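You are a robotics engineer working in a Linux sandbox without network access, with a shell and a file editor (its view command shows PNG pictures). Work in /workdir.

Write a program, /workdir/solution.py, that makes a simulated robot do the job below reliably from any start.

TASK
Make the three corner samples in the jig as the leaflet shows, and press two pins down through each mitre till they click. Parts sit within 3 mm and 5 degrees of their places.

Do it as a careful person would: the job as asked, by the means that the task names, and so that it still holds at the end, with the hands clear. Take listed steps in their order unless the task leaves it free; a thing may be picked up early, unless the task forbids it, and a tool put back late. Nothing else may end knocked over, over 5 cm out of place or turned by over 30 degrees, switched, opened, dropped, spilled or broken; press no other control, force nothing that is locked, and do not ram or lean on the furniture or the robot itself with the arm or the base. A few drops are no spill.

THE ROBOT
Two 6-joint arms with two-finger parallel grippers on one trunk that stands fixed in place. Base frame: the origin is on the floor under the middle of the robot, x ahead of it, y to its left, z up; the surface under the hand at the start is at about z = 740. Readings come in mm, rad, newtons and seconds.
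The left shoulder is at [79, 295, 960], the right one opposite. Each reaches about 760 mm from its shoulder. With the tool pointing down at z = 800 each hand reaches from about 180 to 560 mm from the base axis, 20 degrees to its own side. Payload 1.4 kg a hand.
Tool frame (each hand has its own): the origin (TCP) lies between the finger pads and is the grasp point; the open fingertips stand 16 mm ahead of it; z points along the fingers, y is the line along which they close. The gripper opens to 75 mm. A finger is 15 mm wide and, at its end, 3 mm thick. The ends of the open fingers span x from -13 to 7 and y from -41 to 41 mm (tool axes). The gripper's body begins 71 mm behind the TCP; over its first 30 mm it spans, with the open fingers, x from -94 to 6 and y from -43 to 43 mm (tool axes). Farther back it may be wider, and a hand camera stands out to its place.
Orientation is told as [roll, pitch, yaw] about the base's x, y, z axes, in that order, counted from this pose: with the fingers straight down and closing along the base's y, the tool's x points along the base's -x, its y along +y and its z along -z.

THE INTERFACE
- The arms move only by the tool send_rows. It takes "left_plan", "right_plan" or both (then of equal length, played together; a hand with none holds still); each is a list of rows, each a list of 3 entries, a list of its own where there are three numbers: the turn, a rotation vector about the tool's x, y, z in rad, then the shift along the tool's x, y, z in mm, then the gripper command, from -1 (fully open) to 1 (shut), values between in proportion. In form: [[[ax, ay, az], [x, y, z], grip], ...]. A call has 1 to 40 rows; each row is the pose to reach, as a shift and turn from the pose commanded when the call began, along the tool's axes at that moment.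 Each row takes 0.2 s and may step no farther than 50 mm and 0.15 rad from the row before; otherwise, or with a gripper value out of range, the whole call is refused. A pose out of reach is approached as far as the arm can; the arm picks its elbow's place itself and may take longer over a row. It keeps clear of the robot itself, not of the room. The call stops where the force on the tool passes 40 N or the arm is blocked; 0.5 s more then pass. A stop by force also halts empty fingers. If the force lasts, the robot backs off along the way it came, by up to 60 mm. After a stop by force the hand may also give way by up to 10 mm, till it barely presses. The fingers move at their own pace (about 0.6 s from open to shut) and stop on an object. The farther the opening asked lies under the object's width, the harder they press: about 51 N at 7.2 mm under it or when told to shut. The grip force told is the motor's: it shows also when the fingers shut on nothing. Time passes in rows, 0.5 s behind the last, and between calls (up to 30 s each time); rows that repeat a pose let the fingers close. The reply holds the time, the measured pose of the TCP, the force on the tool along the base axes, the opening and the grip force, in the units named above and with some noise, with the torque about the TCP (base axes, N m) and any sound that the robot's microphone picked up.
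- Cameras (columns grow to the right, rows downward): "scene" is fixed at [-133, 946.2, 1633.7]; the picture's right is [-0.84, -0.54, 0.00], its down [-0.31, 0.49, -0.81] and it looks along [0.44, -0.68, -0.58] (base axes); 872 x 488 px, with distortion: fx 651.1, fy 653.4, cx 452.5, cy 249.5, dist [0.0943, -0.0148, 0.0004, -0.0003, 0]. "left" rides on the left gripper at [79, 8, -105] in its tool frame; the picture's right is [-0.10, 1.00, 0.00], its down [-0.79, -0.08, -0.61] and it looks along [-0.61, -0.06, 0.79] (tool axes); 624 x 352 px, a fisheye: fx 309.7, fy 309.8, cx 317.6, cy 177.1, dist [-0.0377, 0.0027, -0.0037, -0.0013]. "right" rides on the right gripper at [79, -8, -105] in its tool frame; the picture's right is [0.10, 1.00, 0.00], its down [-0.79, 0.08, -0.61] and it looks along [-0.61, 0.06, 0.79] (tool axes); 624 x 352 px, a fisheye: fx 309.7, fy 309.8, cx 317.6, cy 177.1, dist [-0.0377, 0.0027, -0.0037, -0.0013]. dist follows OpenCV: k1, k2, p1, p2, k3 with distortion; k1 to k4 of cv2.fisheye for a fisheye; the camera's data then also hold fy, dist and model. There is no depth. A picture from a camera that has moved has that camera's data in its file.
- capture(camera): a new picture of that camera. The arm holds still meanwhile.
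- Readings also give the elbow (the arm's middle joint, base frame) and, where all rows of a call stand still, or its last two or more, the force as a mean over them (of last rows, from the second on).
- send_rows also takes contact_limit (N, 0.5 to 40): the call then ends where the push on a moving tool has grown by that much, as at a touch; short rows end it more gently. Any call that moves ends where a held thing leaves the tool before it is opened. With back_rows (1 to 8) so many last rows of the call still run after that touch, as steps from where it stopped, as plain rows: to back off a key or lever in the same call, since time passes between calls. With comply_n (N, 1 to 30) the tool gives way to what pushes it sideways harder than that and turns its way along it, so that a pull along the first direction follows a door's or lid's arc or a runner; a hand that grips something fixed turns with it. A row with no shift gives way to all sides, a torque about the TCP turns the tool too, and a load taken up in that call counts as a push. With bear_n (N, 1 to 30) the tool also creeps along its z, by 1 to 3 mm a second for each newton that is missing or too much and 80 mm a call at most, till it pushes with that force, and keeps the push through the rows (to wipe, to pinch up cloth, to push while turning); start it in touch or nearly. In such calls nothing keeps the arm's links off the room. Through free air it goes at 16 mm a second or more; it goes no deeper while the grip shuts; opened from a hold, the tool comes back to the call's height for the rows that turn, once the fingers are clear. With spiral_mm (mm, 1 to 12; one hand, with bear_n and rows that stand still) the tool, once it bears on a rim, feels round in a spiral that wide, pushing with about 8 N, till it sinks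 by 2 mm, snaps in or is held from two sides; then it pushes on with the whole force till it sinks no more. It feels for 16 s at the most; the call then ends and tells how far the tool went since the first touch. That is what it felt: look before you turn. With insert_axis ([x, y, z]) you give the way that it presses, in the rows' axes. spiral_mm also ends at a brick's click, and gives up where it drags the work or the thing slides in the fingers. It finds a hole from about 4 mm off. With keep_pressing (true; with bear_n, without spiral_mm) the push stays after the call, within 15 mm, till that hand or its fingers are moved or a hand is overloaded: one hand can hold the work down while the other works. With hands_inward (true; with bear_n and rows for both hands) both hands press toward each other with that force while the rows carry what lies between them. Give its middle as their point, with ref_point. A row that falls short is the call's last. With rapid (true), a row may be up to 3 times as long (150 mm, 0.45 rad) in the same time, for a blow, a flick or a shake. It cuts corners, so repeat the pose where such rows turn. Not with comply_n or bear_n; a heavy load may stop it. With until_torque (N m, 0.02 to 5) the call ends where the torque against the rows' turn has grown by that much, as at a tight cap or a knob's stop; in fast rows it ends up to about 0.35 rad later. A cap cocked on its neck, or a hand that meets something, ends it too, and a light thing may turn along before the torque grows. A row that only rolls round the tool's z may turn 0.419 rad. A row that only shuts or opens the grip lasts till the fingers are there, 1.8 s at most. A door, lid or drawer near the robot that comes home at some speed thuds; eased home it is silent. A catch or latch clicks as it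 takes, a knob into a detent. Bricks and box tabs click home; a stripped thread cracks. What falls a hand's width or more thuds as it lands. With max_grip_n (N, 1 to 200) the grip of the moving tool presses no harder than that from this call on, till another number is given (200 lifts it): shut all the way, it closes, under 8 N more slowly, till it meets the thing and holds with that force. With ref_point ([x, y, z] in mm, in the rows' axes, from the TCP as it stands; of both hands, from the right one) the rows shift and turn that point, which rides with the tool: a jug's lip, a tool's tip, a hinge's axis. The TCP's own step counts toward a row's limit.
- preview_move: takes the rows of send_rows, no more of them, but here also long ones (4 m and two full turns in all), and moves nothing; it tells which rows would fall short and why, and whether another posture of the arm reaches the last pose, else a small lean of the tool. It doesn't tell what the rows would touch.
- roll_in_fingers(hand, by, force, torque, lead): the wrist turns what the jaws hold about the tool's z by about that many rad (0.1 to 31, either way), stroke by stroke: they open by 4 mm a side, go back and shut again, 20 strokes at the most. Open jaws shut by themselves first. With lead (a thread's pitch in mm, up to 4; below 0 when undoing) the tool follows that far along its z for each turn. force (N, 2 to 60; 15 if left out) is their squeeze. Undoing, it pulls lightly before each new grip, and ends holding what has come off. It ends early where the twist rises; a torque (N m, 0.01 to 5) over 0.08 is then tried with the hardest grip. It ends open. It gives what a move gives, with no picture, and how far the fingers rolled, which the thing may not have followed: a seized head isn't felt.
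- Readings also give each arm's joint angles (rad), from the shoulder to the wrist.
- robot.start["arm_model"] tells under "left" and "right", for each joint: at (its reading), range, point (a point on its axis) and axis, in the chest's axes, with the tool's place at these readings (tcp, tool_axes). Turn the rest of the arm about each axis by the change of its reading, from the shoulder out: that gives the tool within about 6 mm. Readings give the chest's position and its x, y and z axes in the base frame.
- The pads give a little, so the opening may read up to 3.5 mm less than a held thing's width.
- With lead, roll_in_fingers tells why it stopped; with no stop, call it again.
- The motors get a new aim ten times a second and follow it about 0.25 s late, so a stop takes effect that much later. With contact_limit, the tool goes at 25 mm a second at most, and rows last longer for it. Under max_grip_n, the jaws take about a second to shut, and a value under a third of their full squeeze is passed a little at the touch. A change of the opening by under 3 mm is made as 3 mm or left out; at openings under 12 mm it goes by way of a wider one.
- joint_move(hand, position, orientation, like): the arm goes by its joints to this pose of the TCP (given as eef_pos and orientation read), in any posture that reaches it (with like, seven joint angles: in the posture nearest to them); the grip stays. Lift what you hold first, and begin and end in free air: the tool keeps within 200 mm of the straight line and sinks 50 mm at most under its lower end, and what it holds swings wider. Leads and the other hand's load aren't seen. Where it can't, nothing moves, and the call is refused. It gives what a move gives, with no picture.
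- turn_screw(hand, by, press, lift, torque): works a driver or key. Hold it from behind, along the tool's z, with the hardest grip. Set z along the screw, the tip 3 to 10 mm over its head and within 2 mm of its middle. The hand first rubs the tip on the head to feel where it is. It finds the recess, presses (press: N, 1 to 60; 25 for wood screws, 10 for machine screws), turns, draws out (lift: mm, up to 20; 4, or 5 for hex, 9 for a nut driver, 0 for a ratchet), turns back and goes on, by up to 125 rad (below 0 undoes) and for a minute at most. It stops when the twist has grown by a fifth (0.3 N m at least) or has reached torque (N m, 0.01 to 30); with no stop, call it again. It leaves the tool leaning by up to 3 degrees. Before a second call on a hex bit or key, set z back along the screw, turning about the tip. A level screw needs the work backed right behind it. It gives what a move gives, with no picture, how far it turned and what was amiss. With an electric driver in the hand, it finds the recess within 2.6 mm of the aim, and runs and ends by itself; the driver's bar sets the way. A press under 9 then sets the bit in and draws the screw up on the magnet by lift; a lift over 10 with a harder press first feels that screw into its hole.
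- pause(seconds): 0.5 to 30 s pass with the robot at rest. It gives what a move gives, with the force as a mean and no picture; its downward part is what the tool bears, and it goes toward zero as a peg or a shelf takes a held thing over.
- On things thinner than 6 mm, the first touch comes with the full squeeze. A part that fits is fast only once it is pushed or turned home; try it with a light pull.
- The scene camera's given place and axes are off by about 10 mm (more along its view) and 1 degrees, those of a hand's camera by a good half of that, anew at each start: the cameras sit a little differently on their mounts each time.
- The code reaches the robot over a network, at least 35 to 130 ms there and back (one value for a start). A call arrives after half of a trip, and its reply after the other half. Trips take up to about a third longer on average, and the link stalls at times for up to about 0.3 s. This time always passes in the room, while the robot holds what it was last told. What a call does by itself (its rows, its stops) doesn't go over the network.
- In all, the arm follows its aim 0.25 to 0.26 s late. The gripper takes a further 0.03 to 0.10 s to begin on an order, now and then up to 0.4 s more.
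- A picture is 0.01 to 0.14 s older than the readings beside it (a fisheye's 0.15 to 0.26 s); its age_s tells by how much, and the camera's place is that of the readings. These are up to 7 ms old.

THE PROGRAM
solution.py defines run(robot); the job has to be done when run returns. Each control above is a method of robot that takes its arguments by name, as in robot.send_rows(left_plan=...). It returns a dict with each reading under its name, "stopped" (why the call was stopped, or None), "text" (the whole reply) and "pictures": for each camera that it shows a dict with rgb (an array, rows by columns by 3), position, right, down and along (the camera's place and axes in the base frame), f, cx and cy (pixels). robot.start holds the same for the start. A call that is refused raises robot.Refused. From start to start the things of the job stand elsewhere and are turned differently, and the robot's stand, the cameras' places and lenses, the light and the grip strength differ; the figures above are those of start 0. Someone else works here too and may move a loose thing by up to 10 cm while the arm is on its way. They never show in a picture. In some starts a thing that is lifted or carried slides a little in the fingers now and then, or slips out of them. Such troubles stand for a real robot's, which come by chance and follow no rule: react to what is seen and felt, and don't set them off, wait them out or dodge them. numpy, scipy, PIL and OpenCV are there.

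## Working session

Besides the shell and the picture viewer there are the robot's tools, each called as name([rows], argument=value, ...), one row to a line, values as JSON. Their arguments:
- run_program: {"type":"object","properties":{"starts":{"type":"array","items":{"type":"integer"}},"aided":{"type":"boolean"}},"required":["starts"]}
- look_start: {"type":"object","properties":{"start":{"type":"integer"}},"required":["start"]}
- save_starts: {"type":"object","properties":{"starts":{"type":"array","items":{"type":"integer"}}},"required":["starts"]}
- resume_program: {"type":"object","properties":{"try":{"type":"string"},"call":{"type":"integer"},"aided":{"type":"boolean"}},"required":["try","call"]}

Start 0 reads:
clock: 0.0
left_eef_pos: [329.4, 217.0, 994.7]
left_orientation: [-0.011, -0.004, 0.0]
left_ft_force: [-0.8, 0.0, 0.5]
left_torque: [0.03, 0.01, 0.01]
left_finger_gap: 75.0
left_finger_force: 0.1
left_joint angles: [0.255, 0.194, 0.0, 1.553, 1.388, 1.562, 0.255]
left_elbow: [129.0, 281.8, 1219.0]
right_eef_pos: [281.7, -430.5, 991.6]
right_orientation: [-0.012, 0.014, -0.005]
right_ft_force: [0.0, 0.7, -0.2]
right_torque: [-0.03, 0.02, -0.03]
right_finger_gap: 75.0
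right_finger_force: 0.1
right_joint angles: [-0.447, 0.098, 0.0, 1.679, 1.372, 1.588, -0.443]
right_elbow: [101.1, -320.1, 1223.0]
chest position: [0.1, 0.0, 959.9]
chest axes: [[1.0, 0.0, 0.0], [0.0, 1.0, 0.0], [0.0, 0.0, 1.0]]
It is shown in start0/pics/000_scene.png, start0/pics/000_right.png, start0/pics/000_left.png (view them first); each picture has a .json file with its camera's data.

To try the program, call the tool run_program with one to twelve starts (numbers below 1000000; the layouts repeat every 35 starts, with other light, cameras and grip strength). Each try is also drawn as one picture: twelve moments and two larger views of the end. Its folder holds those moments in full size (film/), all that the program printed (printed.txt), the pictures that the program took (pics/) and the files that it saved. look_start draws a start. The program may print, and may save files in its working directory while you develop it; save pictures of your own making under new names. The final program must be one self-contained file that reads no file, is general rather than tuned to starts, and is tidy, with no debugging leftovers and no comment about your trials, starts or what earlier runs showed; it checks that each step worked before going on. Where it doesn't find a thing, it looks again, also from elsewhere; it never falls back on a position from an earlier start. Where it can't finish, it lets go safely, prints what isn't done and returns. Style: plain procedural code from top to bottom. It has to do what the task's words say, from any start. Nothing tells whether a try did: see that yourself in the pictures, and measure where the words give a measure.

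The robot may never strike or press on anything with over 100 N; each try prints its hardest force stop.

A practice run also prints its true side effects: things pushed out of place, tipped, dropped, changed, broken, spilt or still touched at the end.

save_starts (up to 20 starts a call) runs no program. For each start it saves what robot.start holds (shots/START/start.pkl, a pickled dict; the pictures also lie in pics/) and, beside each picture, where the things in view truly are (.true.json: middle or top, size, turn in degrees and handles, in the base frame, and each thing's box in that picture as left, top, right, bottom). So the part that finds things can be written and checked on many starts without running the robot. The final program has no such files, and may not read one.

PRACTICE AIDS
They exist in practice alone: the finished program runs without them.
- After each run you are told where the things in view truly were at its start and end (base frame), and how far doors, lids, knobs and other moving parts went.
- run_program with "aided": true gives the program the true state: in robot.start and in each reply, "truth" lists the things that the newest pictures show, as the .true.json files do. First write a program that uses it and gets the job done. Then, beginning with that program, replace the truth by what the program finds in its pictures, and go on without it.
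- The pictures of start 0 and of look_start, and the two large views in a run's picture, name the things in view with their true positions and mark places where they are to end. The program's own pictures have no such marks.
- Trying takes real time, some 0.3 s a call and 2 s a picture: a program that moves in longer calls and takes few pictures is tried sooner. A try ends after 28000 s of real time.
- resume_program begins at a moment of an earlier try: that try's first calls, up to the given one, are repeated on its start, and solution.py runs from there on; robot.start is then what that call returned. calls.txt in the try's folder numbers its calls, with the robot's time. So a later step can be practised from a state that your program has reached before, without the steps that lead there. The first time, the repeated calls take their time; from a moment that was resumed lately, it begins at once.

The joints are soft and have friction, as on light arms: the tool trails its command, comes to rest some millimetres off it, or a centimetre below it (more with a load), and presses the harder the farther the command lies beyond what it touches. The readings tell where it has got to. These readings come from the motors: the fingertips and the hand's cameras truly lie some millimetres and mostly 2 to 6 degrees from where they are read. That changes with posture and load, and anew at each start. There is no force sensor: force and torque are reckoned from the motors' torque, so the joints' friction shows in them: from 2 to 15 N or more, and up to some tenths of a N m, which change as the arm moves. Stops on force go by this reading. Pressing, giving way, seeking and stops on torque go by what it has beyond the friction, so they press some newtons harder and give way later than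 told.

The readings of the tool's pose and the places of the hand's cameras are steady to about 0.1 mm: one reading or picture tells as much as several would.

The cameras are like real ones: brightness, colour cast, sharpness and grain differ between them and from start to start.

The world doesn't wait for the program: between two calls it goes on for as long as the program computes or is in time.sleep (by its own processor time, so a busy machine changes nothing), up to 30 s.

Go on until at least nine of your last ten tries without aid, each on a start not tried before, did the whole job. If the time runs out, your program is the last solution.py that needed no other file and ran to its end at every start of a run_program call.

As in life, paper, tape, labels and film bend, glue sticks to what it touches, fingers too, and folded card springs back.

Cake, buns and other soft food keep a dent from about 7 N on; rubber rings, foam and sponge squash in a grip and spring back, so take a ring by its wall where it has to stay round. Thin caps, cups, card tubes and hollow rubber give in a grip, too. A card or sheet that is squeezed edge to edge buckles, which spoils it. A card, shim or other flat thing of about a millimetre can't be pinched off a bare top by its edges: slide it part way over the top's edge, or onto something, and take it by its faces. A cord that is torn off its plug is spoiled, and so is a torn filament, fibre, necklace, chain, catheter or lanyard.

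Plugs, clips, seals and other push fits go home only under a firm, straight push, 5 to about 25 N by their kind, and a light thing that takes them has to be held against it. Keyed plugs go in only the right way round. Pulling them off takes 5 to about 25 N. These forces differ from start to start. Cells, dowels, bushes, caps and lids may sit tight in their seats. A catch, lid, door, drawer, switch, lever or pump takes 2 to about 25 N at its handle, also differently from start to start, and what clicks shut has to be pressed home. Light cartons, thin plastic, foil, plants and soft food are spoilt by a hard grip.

```bash
cd /workdir; ls -laR . | head -50; cat start0/pics/*.json; nproc; free -g
```

```text
.:
total 16
drwxr-xr-x  4 agent agent 4096 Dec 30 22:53 .
drwxr-xr-x 22 root  root  4096 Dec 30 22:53 ..
drwxr-xr-x  2 agent agent 4096 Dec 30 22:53 pics
drwxr-xr-x  3 agent agent 4096 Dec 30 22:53 start0

./pics:
total 8
drwxr-xr-x 2 agent agent 4096 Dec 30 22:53 .
drwxr-xr-x 4 agent agent 4096 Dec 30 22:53 ..

./start0:
total 12
drwxr-xr-x 3 agent agent 4096 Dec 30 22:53 .
drwxr-xr-x 4 agent agent 4096 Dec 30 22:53 ..
drwxr-xr-x 2 agent agent 4096 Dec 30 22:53 pics

./start0/pics:
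total 1216
drwxr-xr-x 2 agent agent   4096 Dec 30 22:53 .
drwxr-xr-x 3 agent agent   4096 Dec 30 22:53 ..
-rw-r--r-- 1 agent agent    276 Jan  1  1970 000_left.json
-rw-r--r-- 1 agent agent 358510 Jan  1  1970 000_left.png
-rw-r--r-- 1 agent agent    276 Jan  1  1970 000_right.json
-rw-r--r-- 1 agent agent 246810 Jan  1  1970 000_right.png
-rw-r--r-- 1 agent agent    277 Jan  1  1970 000_scene.json
-rw-r--r-- 1 agent agent 611127 Jan  1  1970 000_scene.png
{"position": [249.9, 225.3, 1099.9], "right": [0.0973, 0.9952, -0.0116], "down": [0.7842, -0.0694, 0.6166], "along": [0.6128, -0.0691, -0.7872], "f": 309.7, "cx": 317.6, "cy": 177.1, "fy": 309.8, "dist": [-0.0377, 0.0027, -0.0037, -0.0013], "model": "fisheye", "age_s": 0.178}{"position": [204.0, -436.7, 1098.1], "right": [-0.0924, 0.9956, -0.0125], "down": [0.7955, 0.0814, 0.6004], "along": [0.5988, 0.0456, -0.7996], "f": 309.7, "cx": 317.6, "cy": 177.1, "fy": 309.8, "dist": [-0.0377, 0.0027, -0.0037, -0.0013], "model": "fisheye", "age_s": 0.193}{"position": [-133.0, 946.2, 1633.7], "right": [-0.8438, -0.5366, 0.0], "down": [-0.3137, 0.4932, -0.8114], "along": [0.4354, -0.6847, -0.5845], "f": 651.1, "cx": 452.5, "cy": 249.5, "fy": 653.4, "dist": [0.0943, -0.0148, 0.0004, -0.0003, 0], "model": "radial", "age_s": 0.124}2
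               total        used        free      shared  buff/cache   available
Mem:               3           0           3           0           0           3
Swap:              0           0           0
```

View /workdir/start0/pics/000_scene.png

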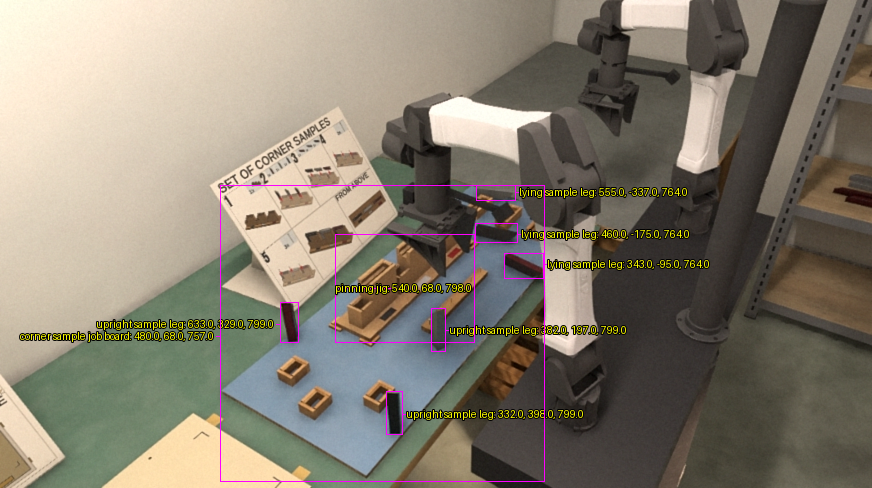

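View /workdir/start0/pics/000_right.png

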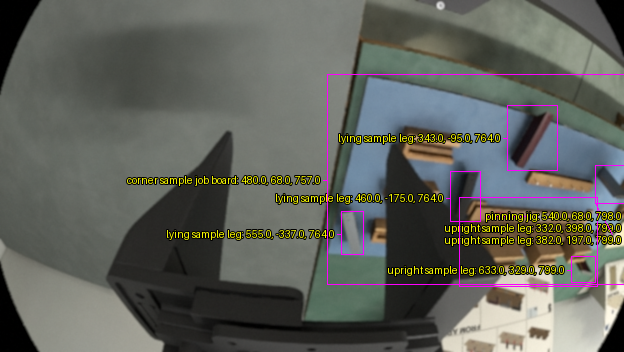

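View /workdir/start0/pics/000_left.png

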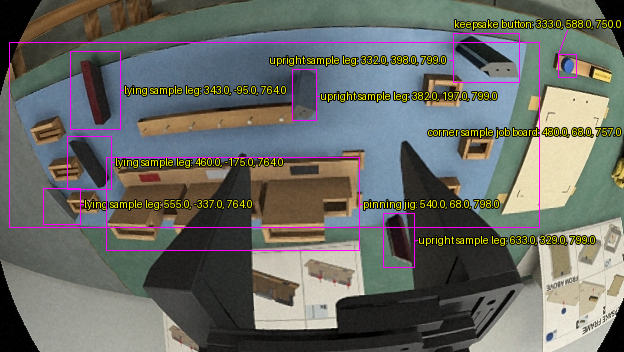

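save_starts(starts=[0,1,2,3,4,5,6,7,8,9,10,11,12,13,14,15,16,17,18,19])

```text
shots/0: start.pkl, pics/000_scene.true.json, pics/000_right.true.json, pics/000_left.true.json
shots/1: start.pkl, pics/000_scene.true.json, pics/000_right.true.json, pics/000_left.true.json
shots/2: start.pkl, pics/000_scene.true.json, pics/000_right.true.json, pics/000_left.true.json
shots/3: start.pkl, pics/000_scene.true.json, pics/000_right.true.json, pics/000_left.true.json
shots/4: start.pkl, pics/000_scene.true.json, pics/000_right.true.json, pics/000_left.true.json
shots/5: start.pkl, pics/000_scene.true.json, pics/000_right.true.json, pics/000_left.true.json
shots/6: start.pkl, pics/000_scene.true.json, pics/000_right.true.json, pics/000_left.true.json
shots/7: start.pkl, pics/000_scene.true.json, pics/000_right.true.json, pics/000_left.true.json
shots/8: start.pkl, pics/000_scene.true.json, pics/000_right.true.json, pics/000_left.true.json
shots/9: start.pkl, pics/000_scene.true.json, pics/000_right.true.json, pics/000_left.true.json
shots/10: start.pkl, pics/000_scene.true.json, pics/000_right.true.json, pics/000_left.true.json
shots/11: start.pkl, pics/000_scene.true.json, pics/000_right.true.json, pics/000_left.true.json
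shots/12: start.pkl, pics/000_scene.true.json, pics/000_right.true.json, pics/000_left.true.json
shots/13: start.pkl, pics/000_scene.true.json, pics/000_right.true.json, pics/000_left.true.json
shots/14: start.pkl, pics/000_scene.true.json, pics/000_right.true.json, pics/000_left.true.json
shots/15: start.pkl, pics/000_scene.true.json, pics/000_right.true.json, pics/000_left.true.json
shots/16: start.pkl, pics/000_scene.true.json, pics/000_right.true.json, pics/000_left.true.json
shots/17: start.pkl, pics/000_scene.true.json, pics/000_right.true.json, pics/000_left.true.json
shots/18: start.pkl, pics/000_scene.true.json, pics/000_right.true.json, pics/000_left.true.json
shots/19: start.pkl, pics/000_scene.true.json, pics/000_right.true.json, pics/000_left.true.json
```

look_start(start=1)

```text
clock: 0.0
left_eef_pos: [257.6, 86.2, 994.0]
left_orientation: [-0.01, 0.005, -0.004]
left_ft_force: [0.7, 0.1, 0.4]
left_torque: [-0.01, 0.02, 0.01]
left_finger_gap: 75.0
left_finger_force: 0.2
left_joint angles: [0.719, 0.192, 0.0, 1.56, 1.388, 1.559, 0.714]
left_elbow: [113.1, 253.9, 1218.9]
right_eef_pos: [292.2, -165.7, 993.5]
right_orientation: [-0.004, -0.014, 0.004]
right_ft_force: [-0.4, 0.1, 0.0]
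right_torque: [0.02, -0.01, 0.02]
right_finger_gap: 75.0
right_finger_force: 0.1
right_joint angles: [0.457, 0.124, 0.0, 1.637, 1.368, 1.58, 0.454]
right_elbow: [107.0, -277.0, 1222.0]
chest position: [-0.0, 0.0, 960.0]
chest axes: [[1.0, 0.0, 0.0], [0.0, 1.0, 0.0], [0.0, 0.0, 1.0]]
pictures: runs/002_start1/pics/000_scene.png, runs/002_start1/pics/000_right.png, runs/002_start1/pics/000_left.png
```

```bash
cd /workdir; ls -R shots/0 runs; cat shots/0/pics/000_scene.true.json; echo; cat shots/0/pics/000_left.true.json; python3 -c "
import pickle
d=pickle.load(open('shots/0/start.pkl','rb'))
for k,v in d.items():
    if k!='pictures': print(k,':',v)
for k,v in d['pictures'].items(): print(k,{a:(b if a!='rgb' else b.shape) for a,b in v.items()})
"; python3 -V; pip list 2>/dev/null
```

```text
runs:
002_start1

runs/002_start1:
pics

runs/002_start1/pics:
000_left.json
000_left.png
000_right.json
000_right.png
000_scene.json
000_scene.png

shots/0:
pics
start.pkl

shots/0/pics:
000_left.json
000_left.png
000_left.true.json
000_right.json
000_right.png
000_right.true.json
000_scene.json
000_scene.png
000_scene.true.json
{"time_s": 0.0, "things": [{"name": "upright sample leg", "centre": [332.0, 398.0, 799.0], "size": [30.0, 18.0, 100.0], "yaw": -60.0, "tilt": 0, "foot_top_z": [749.0, 849.0], "box": [386, 391, 402, 434]}, {"name": "lying sample leg", "centre": [460.0, -175.0, 764.0], "size": [100.0, 18.0, 30.0], "yaw": 11.0, "tilt": 0, "foot_top_z": [749.0, 779.0], "box": [475, 223, 517, 242]}, {"name": "upright sample leg", "centre": [382.0, 197.0, 799.0], "size": [30.0, 18.0, 100.0], "yaw": -26.0, "tilt": 0, "foot_top_z": [749.0, 849.0], "box": [431, 308, 445, 351]}, {"name": "lying sample leg", "centre": [555.0, -337.0, 764.0], "size": [100.0, 18.0, 30.0], "yaw": 20.0,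 "tilt": 0, "foot_top_z": [749.0, 779.0], "box": [476, 185, 515, 200]}, {"name": "upright sample leg", "centre": [633.0, 329.0, 799.0], "size": [30.0, 18.0, 100.0], "yaw": -51.0, "tilt": 0, "foot_top_z": [749.0, 849.0], "box": [280, 302, 298, 342]}, {"name": "lying sample leg", "centre": [343.0, -95.0, 764.0], "size": [100.0, 18.0, 30.0], "yaw": -7.0, "tilt": 0, "foot_top_z": [749.0, 779.0], "box": [504, 253, 543, 278]}, {"name": "corner sample job board", "centre": [480.0, 68.0, 757.0], "size": [860.0, 330.0, 34.0], "yaw": -90.0, "tilt": 0, "foot_top_z": [740.0, 774.0], "box": [220, 185, 544, 481]}, {"name": "pinning jig", "centre": [540.0, 68.0, 798.0], "size": [390.0, 90.0, 99.0], "yaw": -90.0, "tilt": 0, "foot_top_z": [749.0, 848.0], "box": [335, 234, 474, 342]}, {"name": "keepsake button", "centre": [333.0, 588.0, 750.0], "size": [24.0, 24.0, 17.0], "yaw": -90.0, "tilt": 0, "foot_top_z": [742.0, 759.0]}]}
{"time_s": 0.0, "things": [{"name": "upright sample leg", "centre": [332.0, 398.0, 799.0], "size": [30.0, 18.0, 100.0], "yaw": -60.0, "tilt": 0, "foot_top_z": [749.0, 849.0], "box": [453, 33, 519, 82]}, {"name": "lying sample leg", "centre": [460.0, -175.0, 764.0], "size": [100.0, 18.0, 30.0], "yaw": 11.0, "tilt": 0, "foot_top_z": [749.0, 779.0], "box": [67, 136, 111, 189]}, {"name": "upright sample leg", "centre": [382.0, 197.0, 799.0], "size": [30.0, 18.0, 100.0], "yaw": -26.0, "tilt": 0, "foot_top_z": [749.0, 849.0], "box": [292, 69, 316, 120]}, {"name": "lying sample leg", "centre": [555.0, -337.0, 764.0], "size": [100.0, 18.0, 30.0], "yaw": 20.0, "tilt": 0, "foot_top_z": [749.0, 779.0], "box": [43, 188, 80, 224]}, {"name": "upright sample leg", "centre": [633.0, 329.0, 799.0], "size": [30.0, 18.0, 100.0], "yaw": -51.0, "tilt": 0, "foot_top_z": [749.0, 849.0],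 "box": [383, 213, 414, 267]}, {"name": "lying sample leg", "centre": [343.0, -95.0, 764.0], "size": [100.0, 18.0, 30.0], "yaw": -7.0, "tilt": 0, "foot_top_z": [749.0, 779.0], "box": [70, 51, 120, 129]}, {"name": "corner sample job board", "centre": [480.0, 68.0, 757.0], "size": [860.0, 330.0, 34.0], "yaw": -90.0, "tilt": 0, "foot_top_z": [740.0, 774.0], "box": [9, 42, 539, 227]}, {"name": "pinning jig", "centre": [540.0, 68.0, 798.0], "size": [390.0, 90.0, 99.0], "yaw": -90.0, "tilt": 0, "foot_top_z": [749.0, 848.0], "box": [106, 157, 359, 250]}, {"name": "keepsake button", "centre": [333.0, 588.0, 750.0], "size": [24.0, 24.0, 17.0], "yaw": -90.0, "tilt": 0, "foot_top_z": [742.0, 759.0], "box": [558, 54, 576, 77]}]}stopped : None
text : clock: 0.0
left_eef_pos: [329.4, 217.0, 994.7]
left_orientation: [-0.011, -0.004, 0.0]
left_ft_force: [-0.8, 0.0, 0.5]
left_torque: [0.03, 0.01, 0.01]
left_finger_gap: 75.0
left_finger_force: 0.1
left_joint angles: [0.255, 0.194, 0.0, 1.553, 1.388, 1.562, 0.255]
left_elbow: [129.0, 281.8, 1219.0]
right_eef_pos: [281.7, -430.5, 991.6]
right_orientation: [-0.012, 0.014, -0.005]
right_ft_force: [0.0, 0.7, -0.2]
right_torque: [-0.03, 0.02, -0.03]
right_finger_gap: 75.0
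right_finger_force: 0.1
right_joint angles: [-0.447, 0.098, 0.0, 1.679, 1.372, 1.588, -0.443]
right_elbow: [101.1, -320.1, 1223.0]
chest position: [0.1, 0.0, 959.9]
chest axes: [[1.0, 0.0, 0.0], [0.0, 1.0, 0.0], [0.0, 0.0, 1.0]]
clock : 0.0
left_eef_pos : [329.4, 217.0, 994.7]
left_orientation : [-0.011, -0.004, 0.0]
left_ft_force : [-0.8, 0.0, 0.5]
left_torque : [0.03, 0.01, 0.01]
left_finger_gap : 75.0
left_finger_force : 0.1
left_joint angles : [0.255, 0.194, 0.0, 1.553, 1.388, 1.562, 0.255]
left_elbow : [129.0, 281.8, 1219.0]
right_eef_pos : [281.7, -430.5, 991.6]
right_orientation : [-0.012, 0.014, -0.005]
right_ft_force : [0.0, 0.7, -0.2]
right_torque : [-0.03, 0.02, -0.03]
right_finger_gap : 75.0
right_finger_force : 0.1
right_joint angles : [-0.447, 0.098, 0.0, 1.679, 1.372, 1.588, -0.443]
right_elbow : [101.1, -320.1, 1223.0]
chest position : [0.1, 0.0, 959.9]
chest axes : [[1.0, 0.0, 0.0], [0.0, 1.0, 0.0], [0.0, 0.0, 1.0]]
arm_model : {'left': {'at': [0.25447, 0.19408, 0.0, 1.55334, 1.38754, 1.56137, 0.25482], 'range': [[-2.58309, 3.01942], [-1.53589, 2.05949], [0.0, 0.0], [0.03491, 3.05433], [-1.53589, 1.53589], [0.03491, 3.10669], [-2.05949, 2.05949]], 'point': [[60.0, 300.0, -40.9], [79.3, 294.9, 0.0], [79.3, 294.9, 0.0], [128.6, 282.1, 259.0], [372.3, 218.8, 275.0], [411.0, 208.7, 201.3], [372.9, 218.3, 165.7]], 'axis': [[0.0, 0.0, -1.0], [0.2517, 0.9678, 0.0], [0.0, 0.0, 0.0], [0.2517, 0.9678, 0.0], [0.2517, 0.9678, 0.0], [0.9678, -0.2517, 0.0065], [-0.0039, 0.0108, 0.9999]], 'slides': [False, False, False, False, False, False, False], 'tcp': [329.4, 216.9, 34.6], 'tool_axes': [[-1.0, -0.0004, -0.0039], [-0.0004, 0.9999, -0.0108], [0.0039, -0.0108, -0.9999]]}, 'right': {'at': [-0.4475, 0.09756, 0.0, 1.67918, 1.37218, 1.58808, -0.44262], 'range': [[-2.58309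, 3.01942], [-1.53589, 2.05949], [0.0, 0.0], [0.03491, 3.05433], [-1.53589, 1.53589], [0.03491, 3.10669], [-2.05949, 2.05949]], 'point': [[60.0, -300.0, -40.9], [78.0, -308.6, 0.0], [78.0, -308.6, 0.0], [101.2, -319.8, 262.7], [328.5, -428.9, 271.4], [363.6, -445.7, 197.1], [327.5, -429.1, 162.1]], 'axis': [[0.0, 0.0, 1.0], [0.4328, 0.9015, 0.0], [0.0, 0.0, 0.0], [0.4328, 0.9015, 0.0], [0.4328, 0.9015, 0.0], [-0.9015, 0.4328, 0.0073], [-0.0141, -0.0124, -0.9998]], 'slides': [False, False, False, False, False, False, False], 'tcp': [281.6, -430.5, 31.7], 'tool_axes': [[-0.9999, 0.005, 0.014], [0.0048, 0.9999, -0.0125], [-0.0141, -0.0124, -0.9998]]}}
scene {'position': array([-133. ,  946.2, 1633.7]), 'right': array([-0.8438, -0.5366,  0.    ]), 'down': array([-0.3137,  0.4932, -0.8114]), 'along': array([ 0.4354, -0.6847, -0.5845]), 'f': 651.1, 'cx': 452.5, 'cy': 249.5, 'fy': 653.4, 'dist': array([ 0.0943, -0.0148,  0.0004, -0.0003,  0.    ]), 'model': 'radial', 'age_s': 0.124, 'rgb': (488, 872, 3)}
right {'position': array([ 204. , -436.7, 1098.1]), 'right': array([-0.0924,  0.9956, -0.0125]), 'down': array([0.7955, 0.0814, 0.6004]), 'along': array([ 0.5988,  0.0456, -0.7996]), 'f': 309.7, 'cx': 317.6, 'cy': 177.1, 'fy': 309.8, 'dist': array([-0.0377,  0.0027, -0.0037, -0.0013]), 'model': 'fisheye', 'age_s': 0.193, 'rgb': (352, 624, 3)}
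left {'position': array([ 249.9,  225.3, 1099.9]), 'right': array([ 0.0973,  0.9952, -0.0116]), 'down': array([ 0.7842, -0.0694,  0.6166]), 'along': array([ 0.6128, -0.0691, -0.7872]), 'f': 309.7, 'cx': 317.6, 'cy': 177.1, 'fy': 309.8, 'dist': array([-0.0377,  0.0027, -0.0037, -0.0013]), 'model': 'fisheye', 'age_s': 0.178, 'rgb': (352, 624, 3)}
Python 3.13.15
```

View /workdir/runs/002_start1/pics/000_scene.png

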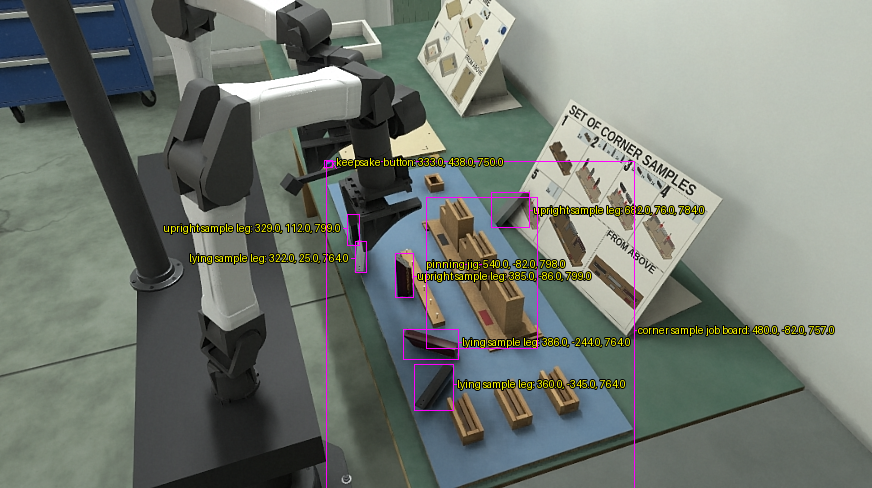

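```bash
cd /workdir; cat > lst.py <<'E'
import json,sys,pickle
for s in map(int,sys.argv[1:]):
    t=json.load(open(f'shots/{s}/pics/000_scene.true.json'))['things']
    d=pickle.load(open(f'shots/{s}/start.pkl','rb'))
    print('---',s,d['left_eef_pos'],d['right_eef_pos'],d['chest position'],d['pictures']['scene']['position'])
    for x in sorted(t,key=lambda x:x['name']):
        print('  ',x['name'],x['centre'],x['size'],x['yaw'],x['tilt'],{k:v for k,v in x.items() if k not in('name','centre','size','yaw','tilt','box','foot_top_z')})
E
python3 lst.py $(seq 0 19)
```

```text
--- 0 [329.4, 217.0, 994.7] [281.7, -430.5, 991.6] [0.1, 0.0, 959.9] [-133.   946.2 1633.7]
   corner sample job board [480.0, 68.0, 757.0] [860.0, 330.0, 34.0] -90.0 0 {}
   keepsake button [333.0, 588.0, 750.0] [24.0, 24.0, 17.0] -90.0 0 {}
   lying sample leg [460.0, -175.0, 764.0] [100.0, 18.0, 30.0] 11.0 0 {}
   lying sample leg [555.0, -337.0, 764.0] [100.0, 18.0, 30.0] 20.0 0 {}
   lying sample leg [343.0, -95.0, 764.0] [100.0, 18.0, 30.0] -7.0 0 {}
   pinning jig [540.0, 68.0, 798.0] [390.0, 90.0, 99.0] -90.0 0 {}
   upright sample leg [332.0, 398.0, 799.0] [30.0, 18.0, 100.0] -60.0 0 {}
   upright sample leg [382.0, 197.0, 799.0] [30.0, 18.0, 100.0] -26.0 0 {}
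   upright sample leg [633.0, 329.0, 799.0] [30.0, 18.0, 100.0] -51.0 0 {}
--- 1 [257.6, 86.2, 994.0] [292.2, -165.7, 993.5] [-0.0, 0.0, 960.0] [  146.1 -1032.2  1656.9]
   corner sample job board [480.0, -82.0, 757.0] [860.0, 330.0, 34.0] -90.0 0 {}
   keepsake button [333.0, 438.0, 750.0] [24.0, 24.0, 17.0] -90.0 0 {}
   lying sample leg [360.0, -345.0, 764.0] [100.0, 18.0, 30.0] 41.0 0 {}
   lying sample leg [322.0, 25.0, 764.0] [100.0, 18.0, 30.0] 73.0 0 {}
   lying sample leg [386.0, -244.0, 764.0] [100.0, 18.0, 30.0] -41.0 0 {}
   pinning jig [540.0, -82.0, 798.0] [390.0, 90.0, 99.0] -90.0 0 {}
   upright sample leg [329.0, 112.0, 799.0] [30.0, 18.0, 100.0] -96.0 0 {}
   upright sample leg [682.0, 76.0, 784.0] [30.0, 18.0, 100.0] 89.0 41 {}
   upright sample leg [385.0, -86.0, 799.0] [30.0, 18.0, 100.0] -22.0 0 {}
--- 2 [267.1, 50.3, 995.1] [290.4, -164.0, 994.0] [-0.1, -0.2, 959.9] [  28.1 -848.1 1463.6]
   corner sample job board [430.0, -82.0, 757.0] [860.0, 330.0, 34.0] -90.0 0 {}
   lying sample leg [625.0, -449.0, 749.0] [100.0, 18.0, 30.0] 86.0 90 {}
   lying sample leg [277.0, -134.0, 764.0] [100.0, 18.0, 30.0] 141.0 0 {}
   lying sample leg [566.0, -174.0, 764.0] [100.0, 18.0, 30.0] 99.0 0 {}
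   pinning jig [490.0, -82.0, 798.0] [390.0, 90.0, 99.0] -90.0 0 {}
   upright sample leg [632.0, 43.0, 749.0] [30.0, 18.0, 100.0] -23.0 90 {}
   upright sample leg [411.0, -29.0, 799.0] [30.0, 18.0, 100.0] -166.0 0 {}
   upright sample leg [474.0, 232.0, 799.0] [30.0, 18.0, 100.0] 146.0 0 {}
--- 3 [265.5, 69.2, 994.2] [308.9, -247.2, 1017.5] [-0.0, -0.0, 959.8] [ 456.3 -816.4 1473.4]
   corner sample job board [530.0, -132.0, 757.0] [860.0, 330.0, 34.0] -90.0 0 {}
   keepsake button [383.0, 388.0, 750.0] [24.0, 24.0, 17.0] -90.0 0 {}
   lying sample leg [399.0, -464.0, 764.0] [100.0, 18.0, 30.0] 98.0 0 {}
   lying sample leg [376.0, -330.0, 764.0] [100.0, 18.0, 30.0] -33.0 0 {}
   lying sample leg [527.0, -373.0, 764.0] [100.0, 18.0, 30.0] 148.0 0 {}
   pinning jig [590.0, -132.0, 798.0] [390.0, 90.0, 99.0] -90.0 0 {}
   upright sample leg [438.0, 243.0, 799.0] [30.0, 18.0, 100.0] 161.0 0 {}
   upright sample leg [680.0, 213.0, 799.0] [30.0, 18.0, 100.0] -102.0 0 {}
   upright sample leg [562.0, 206.0, 799.0] [30.0, 18.0, 100.0] 130.0 0 {}
--- 4 [335.5, 302.7, 994.2] [298.3, -401.7, 991.6] [-0.2, 0.1, 960.0] [ 206.5  245.5 1838.1]
   corner sample job board [530.0, 68.0, 757.0] [860.0, 330.0, 34.0] -90.0 0 {}
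   keepsake button [383.0, 588.0, 750.0] [24.0, 24.0, 17.0] -90.0 0 {}
   lying sample leg [674.0, -303.0, 764.0] [100.0, 18.0, 30.0] 57.0 0 {}
   lying sample leg [393.0, 124.0, 764.0] [100.0, 18.0, 30.0] 49.0 0 {}
   lying sample leg [680.0, -184.0, 764.0] [100.0, 18.0, 30.0] -98.0 0 {}
   peg holder [383.0, 648.0, 744.0] [160.0, 24.0, 9.0] -90.0 0 {}
   pinning jig [590.0, 68.0, 798.0] [390.0, 90.0, 99.0] -90.0 0 {}
   upright sample leg [690.0, 340.0, 799.0] [30.0, 18.0, 100.0] -32.0 0 {}
   upright sample leg [432.0, 244.0, 799.0] [30.0, 18.0, 100.0] 105.0 0 {}
   upright sample leg [445.0, 485.0, 799.0] [30.0, 18.0, 100.0] 111.0 0 {}
--- 5 [319.6, 277.0, 993.8] [272.0, -1.6, 995.4] [-0.1, -0.0, 960.1] [ 161.6  330.1 1830.9]
   corner sample job board [430.0, 68.0, 757.0] [860.0, 330.0, 34.0] -90.0 0 {}
   keepsake button [283.0, 588.0, 750.0] [24.0, 24.0, 17.0] -90.0 0 {}
   lying sample leg [287.0, -26.0, 764.0] [100.0, 18.0, 30.0] 120.0 0 {}
   lying sample leg [280.0, 125.0, 764.0] [100.0, 18.0, 30.0] 142.0 0 {}
   lying sample leg [297.0, -124.0, 764.0] [100.0, 18.0, 30.0] -6.0 0 {}
   peg holder [283.0, 648.0, 744.0] [160.0, 24.0, 9.0] -90.0 0 {}
   pinning jig [490.0, 68.0, 798.0] [390.0, 90.0, 99.0] -90.0 0 {}
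   upright sample leg [391.0, 330.0, 799.0] [30.0, 18.0, 100.0] -85.0 0 {}
   upright sample leg [267.0, 296.0, 799.0] [30.0, 18.0, 100.0] 176.0 0 {}
   upright sample leg [330.0, 487.0, 799.0] [30.0, 18.0, 100.0] -54.0 0 {}
--- 6 [321.4, 231.5, 994.1] [288.5, -415.2, 992.3] [-0.1, 0.0, 960.1] [ 108.6  226.3 2111.9]
   corner sample job board [530.0, 18.0, 757.0] [860.0, 330.0, 34.0] -90.0 0 {}
   keepsake button [383.0, 538.0, 750.0] [24.0, 24.0, 17.0] -90.0 0 {}
   lying sample leg [390.0, -160.0, 764.0] [100.0, 18.0, 30.0] -5.0 0 {}
   lying sample leg [436.0, 47.0, 764.0] [100.0, 18.0, 30.0] 88.0 0 {}
   lying sample leg [367.0, -81.0, 764.0] [100.0, 18.0, 30.0] 50.0 0 {}
   peg holder [383.0, 598.0, 744.0] [160.0, 24.0, 9.0] -90.0 0 {}
   pinning jig [590.0, 18.0, 798.0] [390.0, 90.0, 99.0] -90.0 0 {}
   upright sample leg [468.0, 328.0, 799.0] [30.0, 18.0, 100.0] -123.0 0 {}
   upright sample leg [691.0, 377.0, 799.0] [30.0, 18.0, 100.0] 160.0 0 {}
   upright sample leg [454.0, 403.0, 799.0] [30.0, 18.0, 100.0] 126.0 0 {}
--- 7 [296.1, 151.9, 994.7] [261.4, -88.8, 1027.4] [0.1, 0.1, 959.8] [ 234.2 -719.8 1351.1]
   corner sample job board [480.0, 18.0, 757.0] [860.0, 330.0, 34.0] -90.0 0 {}
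   lying sample leg [628.0, -58.0, 764.0] [100.0, 18.0, 30.0] 101.0 0 {}
   lying sample leg [350.0, -57.0, 764.0] [100.0, 18.0, 30.0] 138.0 0 {}
   lying sample leg [345.0, -266.0, 764.0] [100.0, 18.0, 30.0] 104.0 0 {}
   pinning jig [540.0, 18.0, 798.0] [390.0, 90.0, 99.0] -90.0 0 {}
   upright sample leg [397.0, 283.0, 799.0] [30.0, 18.0, 100.0] -172.0 0 {}
   upright sample leg [615.0, 188.0, 799.0] [30.0, 18.0, 100.0] 90.0 0 {}
   upright sample leg [638.0, 142.0, 799.0] [30.0, 18.0, 100.0] 116.0 0 {}
--- 8 [326.4, 223.6, 994.9] [282.8, -425.6, 991.5] [0.0, 0.2, 960.0] [ 226.6 1049.4 1725.6]
   corner sample job board [480.0, 68.0, 757.0] [860.0, 330.0, 34.0] -90.0 0 {}
   keepsake button [333.0, 588.0, 750.0] [24.0, 24.0, 17.0] -90.0 0 {}
   lying sample leg [327.0, -280.0, 764.0] [100.0, 18.0, 30.0] -106.0 0 {}
   lying sample leg [447.0, -306.0, 764.0] [100.0, 18.0, 30.0] -53.0 0 {}
   lying sample leg [584.0, -174.0, 758.0] [100.0, 18.0, 30.0] 31.0 90 {}
   pinning jig [540.0, 68.0, 798.0] [390.0, 90.0, 99.0] -90.0 0 {}
   upright sample leg [360.0, 413.0, 799.0] [30.0, 18.0, 100.0] -13.0 0 {}
   upright sample leg [457.0, 240.0, 799.0] [30.0, 18.0, 100.0] 117.0 0 {}
   upright sample leg [453.0, 307.0, 799.0] [30.0, 18.0, 100.0] 81.0 0 {}
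--- 9 [269.2, 56.3, 994.8] [289.5, -172.6, 1030.2] [0.1, 0.1, 960.0] [ 380.1  500.8 1574.6]
   corner sample job board [480.0, -82.0, 757.0] [860.0, 330.0, 34.0] -90.0 0 {}
   lying sample leg [351.0, -216.0, 764.0] [100.0, 18.0, 30.0] -8.0 0 {}
   lying sample leg [633.0, -429.0, 764.0] [100.0, 18.0, 30.0] -7.0 0 {}
   lying sample leg [633.0, -273.0, 764.0] [100.0, 18.0, 30.0] 96.0 0 {}
   pinning jig [540.0, -82.0, 798.0] [390.0, 90.0, 99.0] -90.0 0 {}
   upright sample leg [467.0, 183.0, 799.0] [30.0, 18.0, 100.0] -117.0 0 {}
   upright sample leg [319.0, 204.0, 799.0] [30.0, 18.0, 100.0] 146.0 0 {}
   upright sample leg [304.0, 84.0, 790.0] [30.0, 18.0, 100.0] 53.0 0 {}
--- 10 [286.2, 270.8, 993.9] [303.2, -393.7, 991.7] [0.0, -0.0, 960.2] [  62.5 -698.5 1957.6]
   corner sample job board [480.0, 68.0, 757.0] [860.0, 330.0, 34.0] -90.0 0 {}
   keepsake button [333.0, 588.0, 750.0] [24.0, 24.0, 17.0] -90.0 0 {}
   lying sample leg [518.0, -283.0, 764.0] [100.0, 18.0, 30.0] -86.0 0 {}
   lying sample leg [322.0, -36.0, 764.0] [100.0, 18.0, 30.0] 100.0 0 {}
   lying sample leg [632.0, 36.0, 764.0] [100.0, 18.0, 30.0] 67.0 0 {}
   pinning jig [540.0, 68.0, 798.0] [390.0, 90.0, 99.0] -90.0 0 {}
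   upright sample leg [374.0, 430.0, 799.0] [30.0, 18.0, 100.0] -37.0 0 {}
   upright sample leg [605.0, 369.0, 799.0] [30.0, 18.0, 100.0] -108.0 0 {}
   upright sample leg [627.0, 324.0, 799.0] [30.0, 18.0, 100.0] 21.0 0 {}
--- 11 [306.9, 132.0, 994.4] [312.9, -116.1, 994.5] [0.0, 0.1, 960.1] [ -89.4  971.5 1582.2]
   corner sample job board [530.0, -32.0, 757.0] [860.0, 330.0, 34.0] -90.0 0 {}
   keepsake button [383.0, 488.0, 750.0] [24.0, 24.0, 17.0] -90.0 0 {}
   lying sample leg [695.0, -407.0, 764.0] [100.0, 18.0, 30.0] 126.0 0 {}
   lying sample leg [408.0, -239.0, 764.0] [100.0, 18.0, 30.0] -96.0 0 {}
   lying sample leg [406.0, -97.0, 764.0] [100.0, 18.0, 30.0] 78.0 0 {}
   pinning jig [590.0, -32.0, 798.0] [390.0, 90.0, 99.0] -90.0 0 {}
   upright sample leg [464.0, 343.0, 799.0] [30.0, 18.0, 100.0] 99.0 0 {}
   upright sample leg [681.0, 368.0, 799.0] [30.0, 18.0, 100.0] -108.0 0 {}
   upright sample leg [398.0, 195.0, 799.0] [30.0, 18.0, 100.0] 106.0 0 {}
--- 12 [301.6, 148.9, 994.5] [273.0, -445.1, 992.9] [-0.0, 0.1, 959.9] [ 348.9 -663.  1575.3]
   corner sample job board [580.0, -32.0, 757.0] [860.0, 330.0, 34.0] -90.0 0 {}
   keepsake button [433.0, 488.0, 750.0] [24.0, 24.0, 17.0] -90.0 0 {}
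   lying sample leg [709.0, -327.0, 764.0] [100.0, 18.0, 30.0] -77.0 0 {}
   lying sample leg [444.0, -26.0, 764.0] [100.0, 18.0, 30.0] 179.0 0 {}
   lying sample leg [552.0, -224.0, 764.0] [100.0, 18.0, 30.0] -84.0 0 {}
   pinning jig [640.0, -32.0, 798.0] [390.0, 90.0, 99.0] -90.0 0 {}
   upright sample leg [538.0, 242.0, 799.0] [30.0, 18.0, 100.0] -17.0 0 {}
   upright sample leg [568.0, 84.0, 799.0] [30.0, 18.0, 100.0] 64.0 0 {}
   upright sample leg [428.0, 106.0, 799.0] [30.0, 18.0, 100.0] -90.0 0 {}
--- 13 [272.1, 35.6, 995.1] [308.7, -245.5, 994.1] [-0.1, 0.1, 960.0] [ 317.8 -817.5 1460.5]
   corner sample job board [530.0, -182.0, 757.0] [860.0, 330.0, 34.0] -90.0 0 {}
   keepsake button [383.0, 338.0, 750.0] [24.0, 24.0, 17.0] -90.0 0 {}
   lying sample leg [338.0, -374.0, 749.0] [100.0, 18.0, 30.0] -125.0 90 {}
   lying sample leg [396.0, -117.0, 764.0] [100.0, 18.0, 30.0] 133.0 0 {}
   lying sample leg [591.0, -413.0, 764.0] [100.0, 18.0, 30.0] 16.0 0 {}
   pinning jig [590.0, -182.0, 798.0] [390.0, 90.0, 99.0] -90.0 0 {}
   upright sample leg [355.0, 168.0, 790.0] [30.0, 18.0, 100.0] 72.0 0 {}
   upright sample leg [540.0, 55.0, 799.0] [30.0, 18.0, 100.0] 115.0 0 {}
   upright sample leg [485.0, 62.0, 799.0] [30.0, 18.0, 100.0] 95.0 0 {}
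--- 14 [302.3, 148.2, 994.6] [278.0, -435.8, 991.9] [0.1, 0.1, 960.0] [ 243.9  714.7 1560.4]
   corner sample job board [580.0, 68.0, 757.0] [860.0, 330.0, 34.0] -90.0 0 {}
   lying sample leg [466.0, 84.0, 764.0] [100.0, 18.0, 30.0] 57.0 0 {}
   lying sample leg [534.0, -309.0, 764.0] [100.0, 18.0, 30.0] 88.0 0 {}
   lying sample leg [509.0, -130.0, 764.0] [100.0, 18.0, 30.0] -89.0 0 {}
   pinning jig [640.0, 68.0, 798.0] [390.0, 90.0, 99.0] -90.0 0 {}
   upright sample leg [527.0, 347.0, 799.0] [30.0, 18.0, 100.0] 3.0 0 {}
   upright sample leg [730.0, 470.0, 799.0] [30.0, 18.0, 100.0] -141.0 0 {}
   upright sample leg [581.0, 398.0, 799.0] [30.0, 18.0, 100.0] 38.0 0 {}
--- 15 [314.0, 112.4, 995.3] [307.2, -134.7, 994.4] [0.1, 0.0, 960.0] [  -4.7 -757.1 1472.6]
   corner sample job board [380.0, -32.0, 757.0] [860.0, 330.0, 34.0] -90.0 0 {}
   leaflet [714.0, -46.0, 873.0] [420.0, 193.0, 265.0] -100.0 0 {}
   lying sample leg [315.0, -270.0, 764.0] [100.0, 18.0, 30.0] -177.0 0 {}
   lying sample leg [241.0, -114.0, 764.0] [100.0, 18.0, 30.0] 29.0 0 {}
   lying sample leg [597.0, -364.0, 755.0] [100.0, 18.0, 30.0] 111.0 180 {}
   pinning jig [440.0, -32.0, 798.0] [390.0, 90.0, 99.0] -90.0 0 {}
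   upright sample leg [271.0, 123.0, 799.0] [30.0, 18.0, 100.0] 174.0 0 {}
   upright sample leg [235.0, 297.0, 799.0] [30.0, 18.0, 100.0] -63.0 0 {}
   upright sample leg [403.0, 225.0, 799.0] [30.0, 18.0, 100.0] -103.0 0 {}
--- 16 [300.5, 149.3, 1017.8] [267.6, -65.0, 994.4] [-0.0, -0.1, 960.0] [ 269.3  749.7 1599.6]
   corner sample job board [530.0, 68.0, 757.0] [860.0, 330.0, 34.0] -90.0 0 {}
   lying sample leg [688.0, -293.0, 764.0] [100.0, 18.0, 30.0] -78.0 0 {}
   lying sample leg [524.0, -210.0, 764.0] [100.0, 18.0, 30.0] -5.0 0 {}
   lying sample leg [396.0, 167.0, 764.0] [100.0, 18.0, 30.0] 71.0 0 {}
   pinning jig [590.0, 68.0, 798.0] [390.0, 90.0, 99.0] -90.0 0 {}
   upright sample leg [369.0, 300.0, 799.0] [30.0, 18.0, 100.0] -95.0 0 {}
   upright sample leg [544.0, 346.0, 799.0] [30.0, 18.0, 100.0] 12.0 0 {}
   upright sample leg [633.0, 457.0, 799.0] [30.0, 18.0, 100.0] -119.0 0 {}
--- 17 [321.9, 227.5, 994.1] [266.8, -68.1, 1014.9] [0.2, 0.2, 959.9] [ 136.5  830.5 1783.2]
   corner sample job board [430.0, -32.0, 757.0] [860.0, 330.0, 34.0] -90.0 0 {}
   keepsake button [283.0, 488.0, 750.0] [24.0, 24.0, 17.0] -90.0 0 {}
   keepsake plate [283.0, 588.0, 750.0] [64.0, 20.0, 17.0] -90.0 0 {}
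   lying sample leg [342.0, -426.0, 764.0] [100.0, 18.0, 30.0] -24.0 0 {}
   lying sample leg [300.0, 8.0, 764.0] [100.0, 18.0, 30.0] 96.0 0 {}
   lying sample leg [329.0, -138.0, 764.0] [100.0, 18.0, 30.0] 76.0 0 {}
   peg holder [283.0, 548.0, 744.0] [160.0, 24.0, 9.0] -90.0 0 {}
   pinning jig [490.0, -32.0, 798.0] [390.0, 90.0, 99.0] -90.0 0 {}
   upright sample leg [390.0, 322.0, 799.0] [30.0, 18.0, 100.0] -43.0 0 {}
   upright sample leg [462.0, 257.0, 799.0] [30.0, 18.0, 100.0] -32.0 0 {}
   upright sample leg [406.0, 190.0, 799.0] [30.0, 18.0, 100.0] 36.0 0 {}
--- 18 [308.1, 126.8, 997.4] [266.6, -451.5, 992.1] [-0.0, 0.0, 960.0] [ 315.   710.6 1528.3]
   corner sample job board [530.0, 18.0, 757.0] [860.0, 330.0, 34.0] -90.0 0 {}
   lying sample leg [663.0, -357.0, 764.0] [100.0, 18.0, 30.0] -60.0 0 {}
   lying sample leg [422.0, -394.0, 764.0] [100.0, 18.0, 30.0] 8.0 0 {}
   lying sample leg [393.0, -44.0, 764.0] [100.0, 18.0, 30.0] -100.0 0 {}
   pinning jig [590.0, 18.0, 798.0] [390.0, 90.0, 99.0] -90.0 0 {}
   upright sample leg [392.0, 378.0, 799.0] [30.0, 18.0, 100.0] 79.0 0 {}
   upright sample leg [513.0, 27.0, 799.0] [30.0, 18.0, 100.0] -128.0 0 {}
   upright sample leg [674.0, 107.0, 799.0] [30.0, 18.0, 100.0] 63.0 0 {}
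--- 19 [259.7, 80.7, 994.7] [322.1, -228.1, 994.1] [0.1, 0.1, 959.9] [   10.5 -1012.5  1725.3]
   corner sample job board [380.0, -82.0, 757.0] [860.0, 330.0, 34.0] -90.0 0 {}
   keepsake button [233.0, 438.0, 750.0] [24.0, 24.0, 17.0] -90.0 0 {}
   lying sample leg [226.0, -216.0, 764.0] [100.0, 18.0, 30.0] -93.0 0 {}
   lying sample leg [272.0, -331.0, 764.0] [100.0, 18.0, 30.0] 15.0 0 {}
   lying sample leg [251.0, -472.0, 758.0] [100.0, 18.0, 30.0] 134.0 90 {}
   pinning jig [440.0, -82.0, 798.0] [390.0, 90.0, 99.0] -90.0 0 {}
   upright sample leg [385.0, 162.0, 799.0] [30.0, 18.0, 100.0] 54.0 0 {}
   upright sample leg [315.0, 285.0, 799.0] [30.0, 18.0, 100.0] -150.0 0 {}
   upright sample leg [265.0, 70.0, 799.0] [30.0, 18.0, 100.0] 80.0 0 {}
```

save_starts(starts=[20,21,22,23,24,25,26,27,28,29,30,31,32,33,34])

```text
shots/20: start.pkl, pics/000_scene.true.json, pics/000_right.true.json, pics/000_left.true.json
shots/21: start.pkl, pics/000_scene.true.json, pics/000_right.true.json, pics/000_left.true.json
shots/22: start.pkl, pics/000_scene.true.json, pics/000_right.true.json, pics/000_left.true.json
shots/23: start.pkl, pics/000_scene.true.json, pics/000_right.true.json, pics/000_left.true.json
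shots/24: start.pkl, pics/000_scene.true.json, pics/000_right.true.json, pics/000_left.true.json
shots/25: start.pkl, pics/000_scene.true.json, pics/000_right.true.json, pics/000_left.true.json
shots/26: start.pkl, pics/000_scene.true.json, pics/000_right.true.json, pics/000_left.true.json
shots/27: start.pkl, pics/000_scene.true.json, pics/000_right.true.json, pics/000_left.true.json
shots/28: start.pkl, pics/000_scene.true.json, pics/000_right.true.json, pics/000_left.true.json
shots/29: start.pkl, pics/000_scene.true.json, pics/000_right.true.json, pics/000_left.true.json
shots/30: start.pkl, pics/000_scene.true.json, pics/000_right.true.json, pics/000_left.true.json
shots/31: start.pkl, pics/000_scene.true.json, pics/000_right.true.json, pics/000_left.true.json
shots/32: start.pkl, pics/000_scene.true.json, pics/000_right.true.json, pics/000_left.true.json
shots/33: start.pkl, pics/000_scene.true.json, pics/000_right.true.json, pics/000_left.true.json
shots/34: start.pkl, pics/000_scene.true.json, pics/000_right.true.json, pics/000_left.true.json
```

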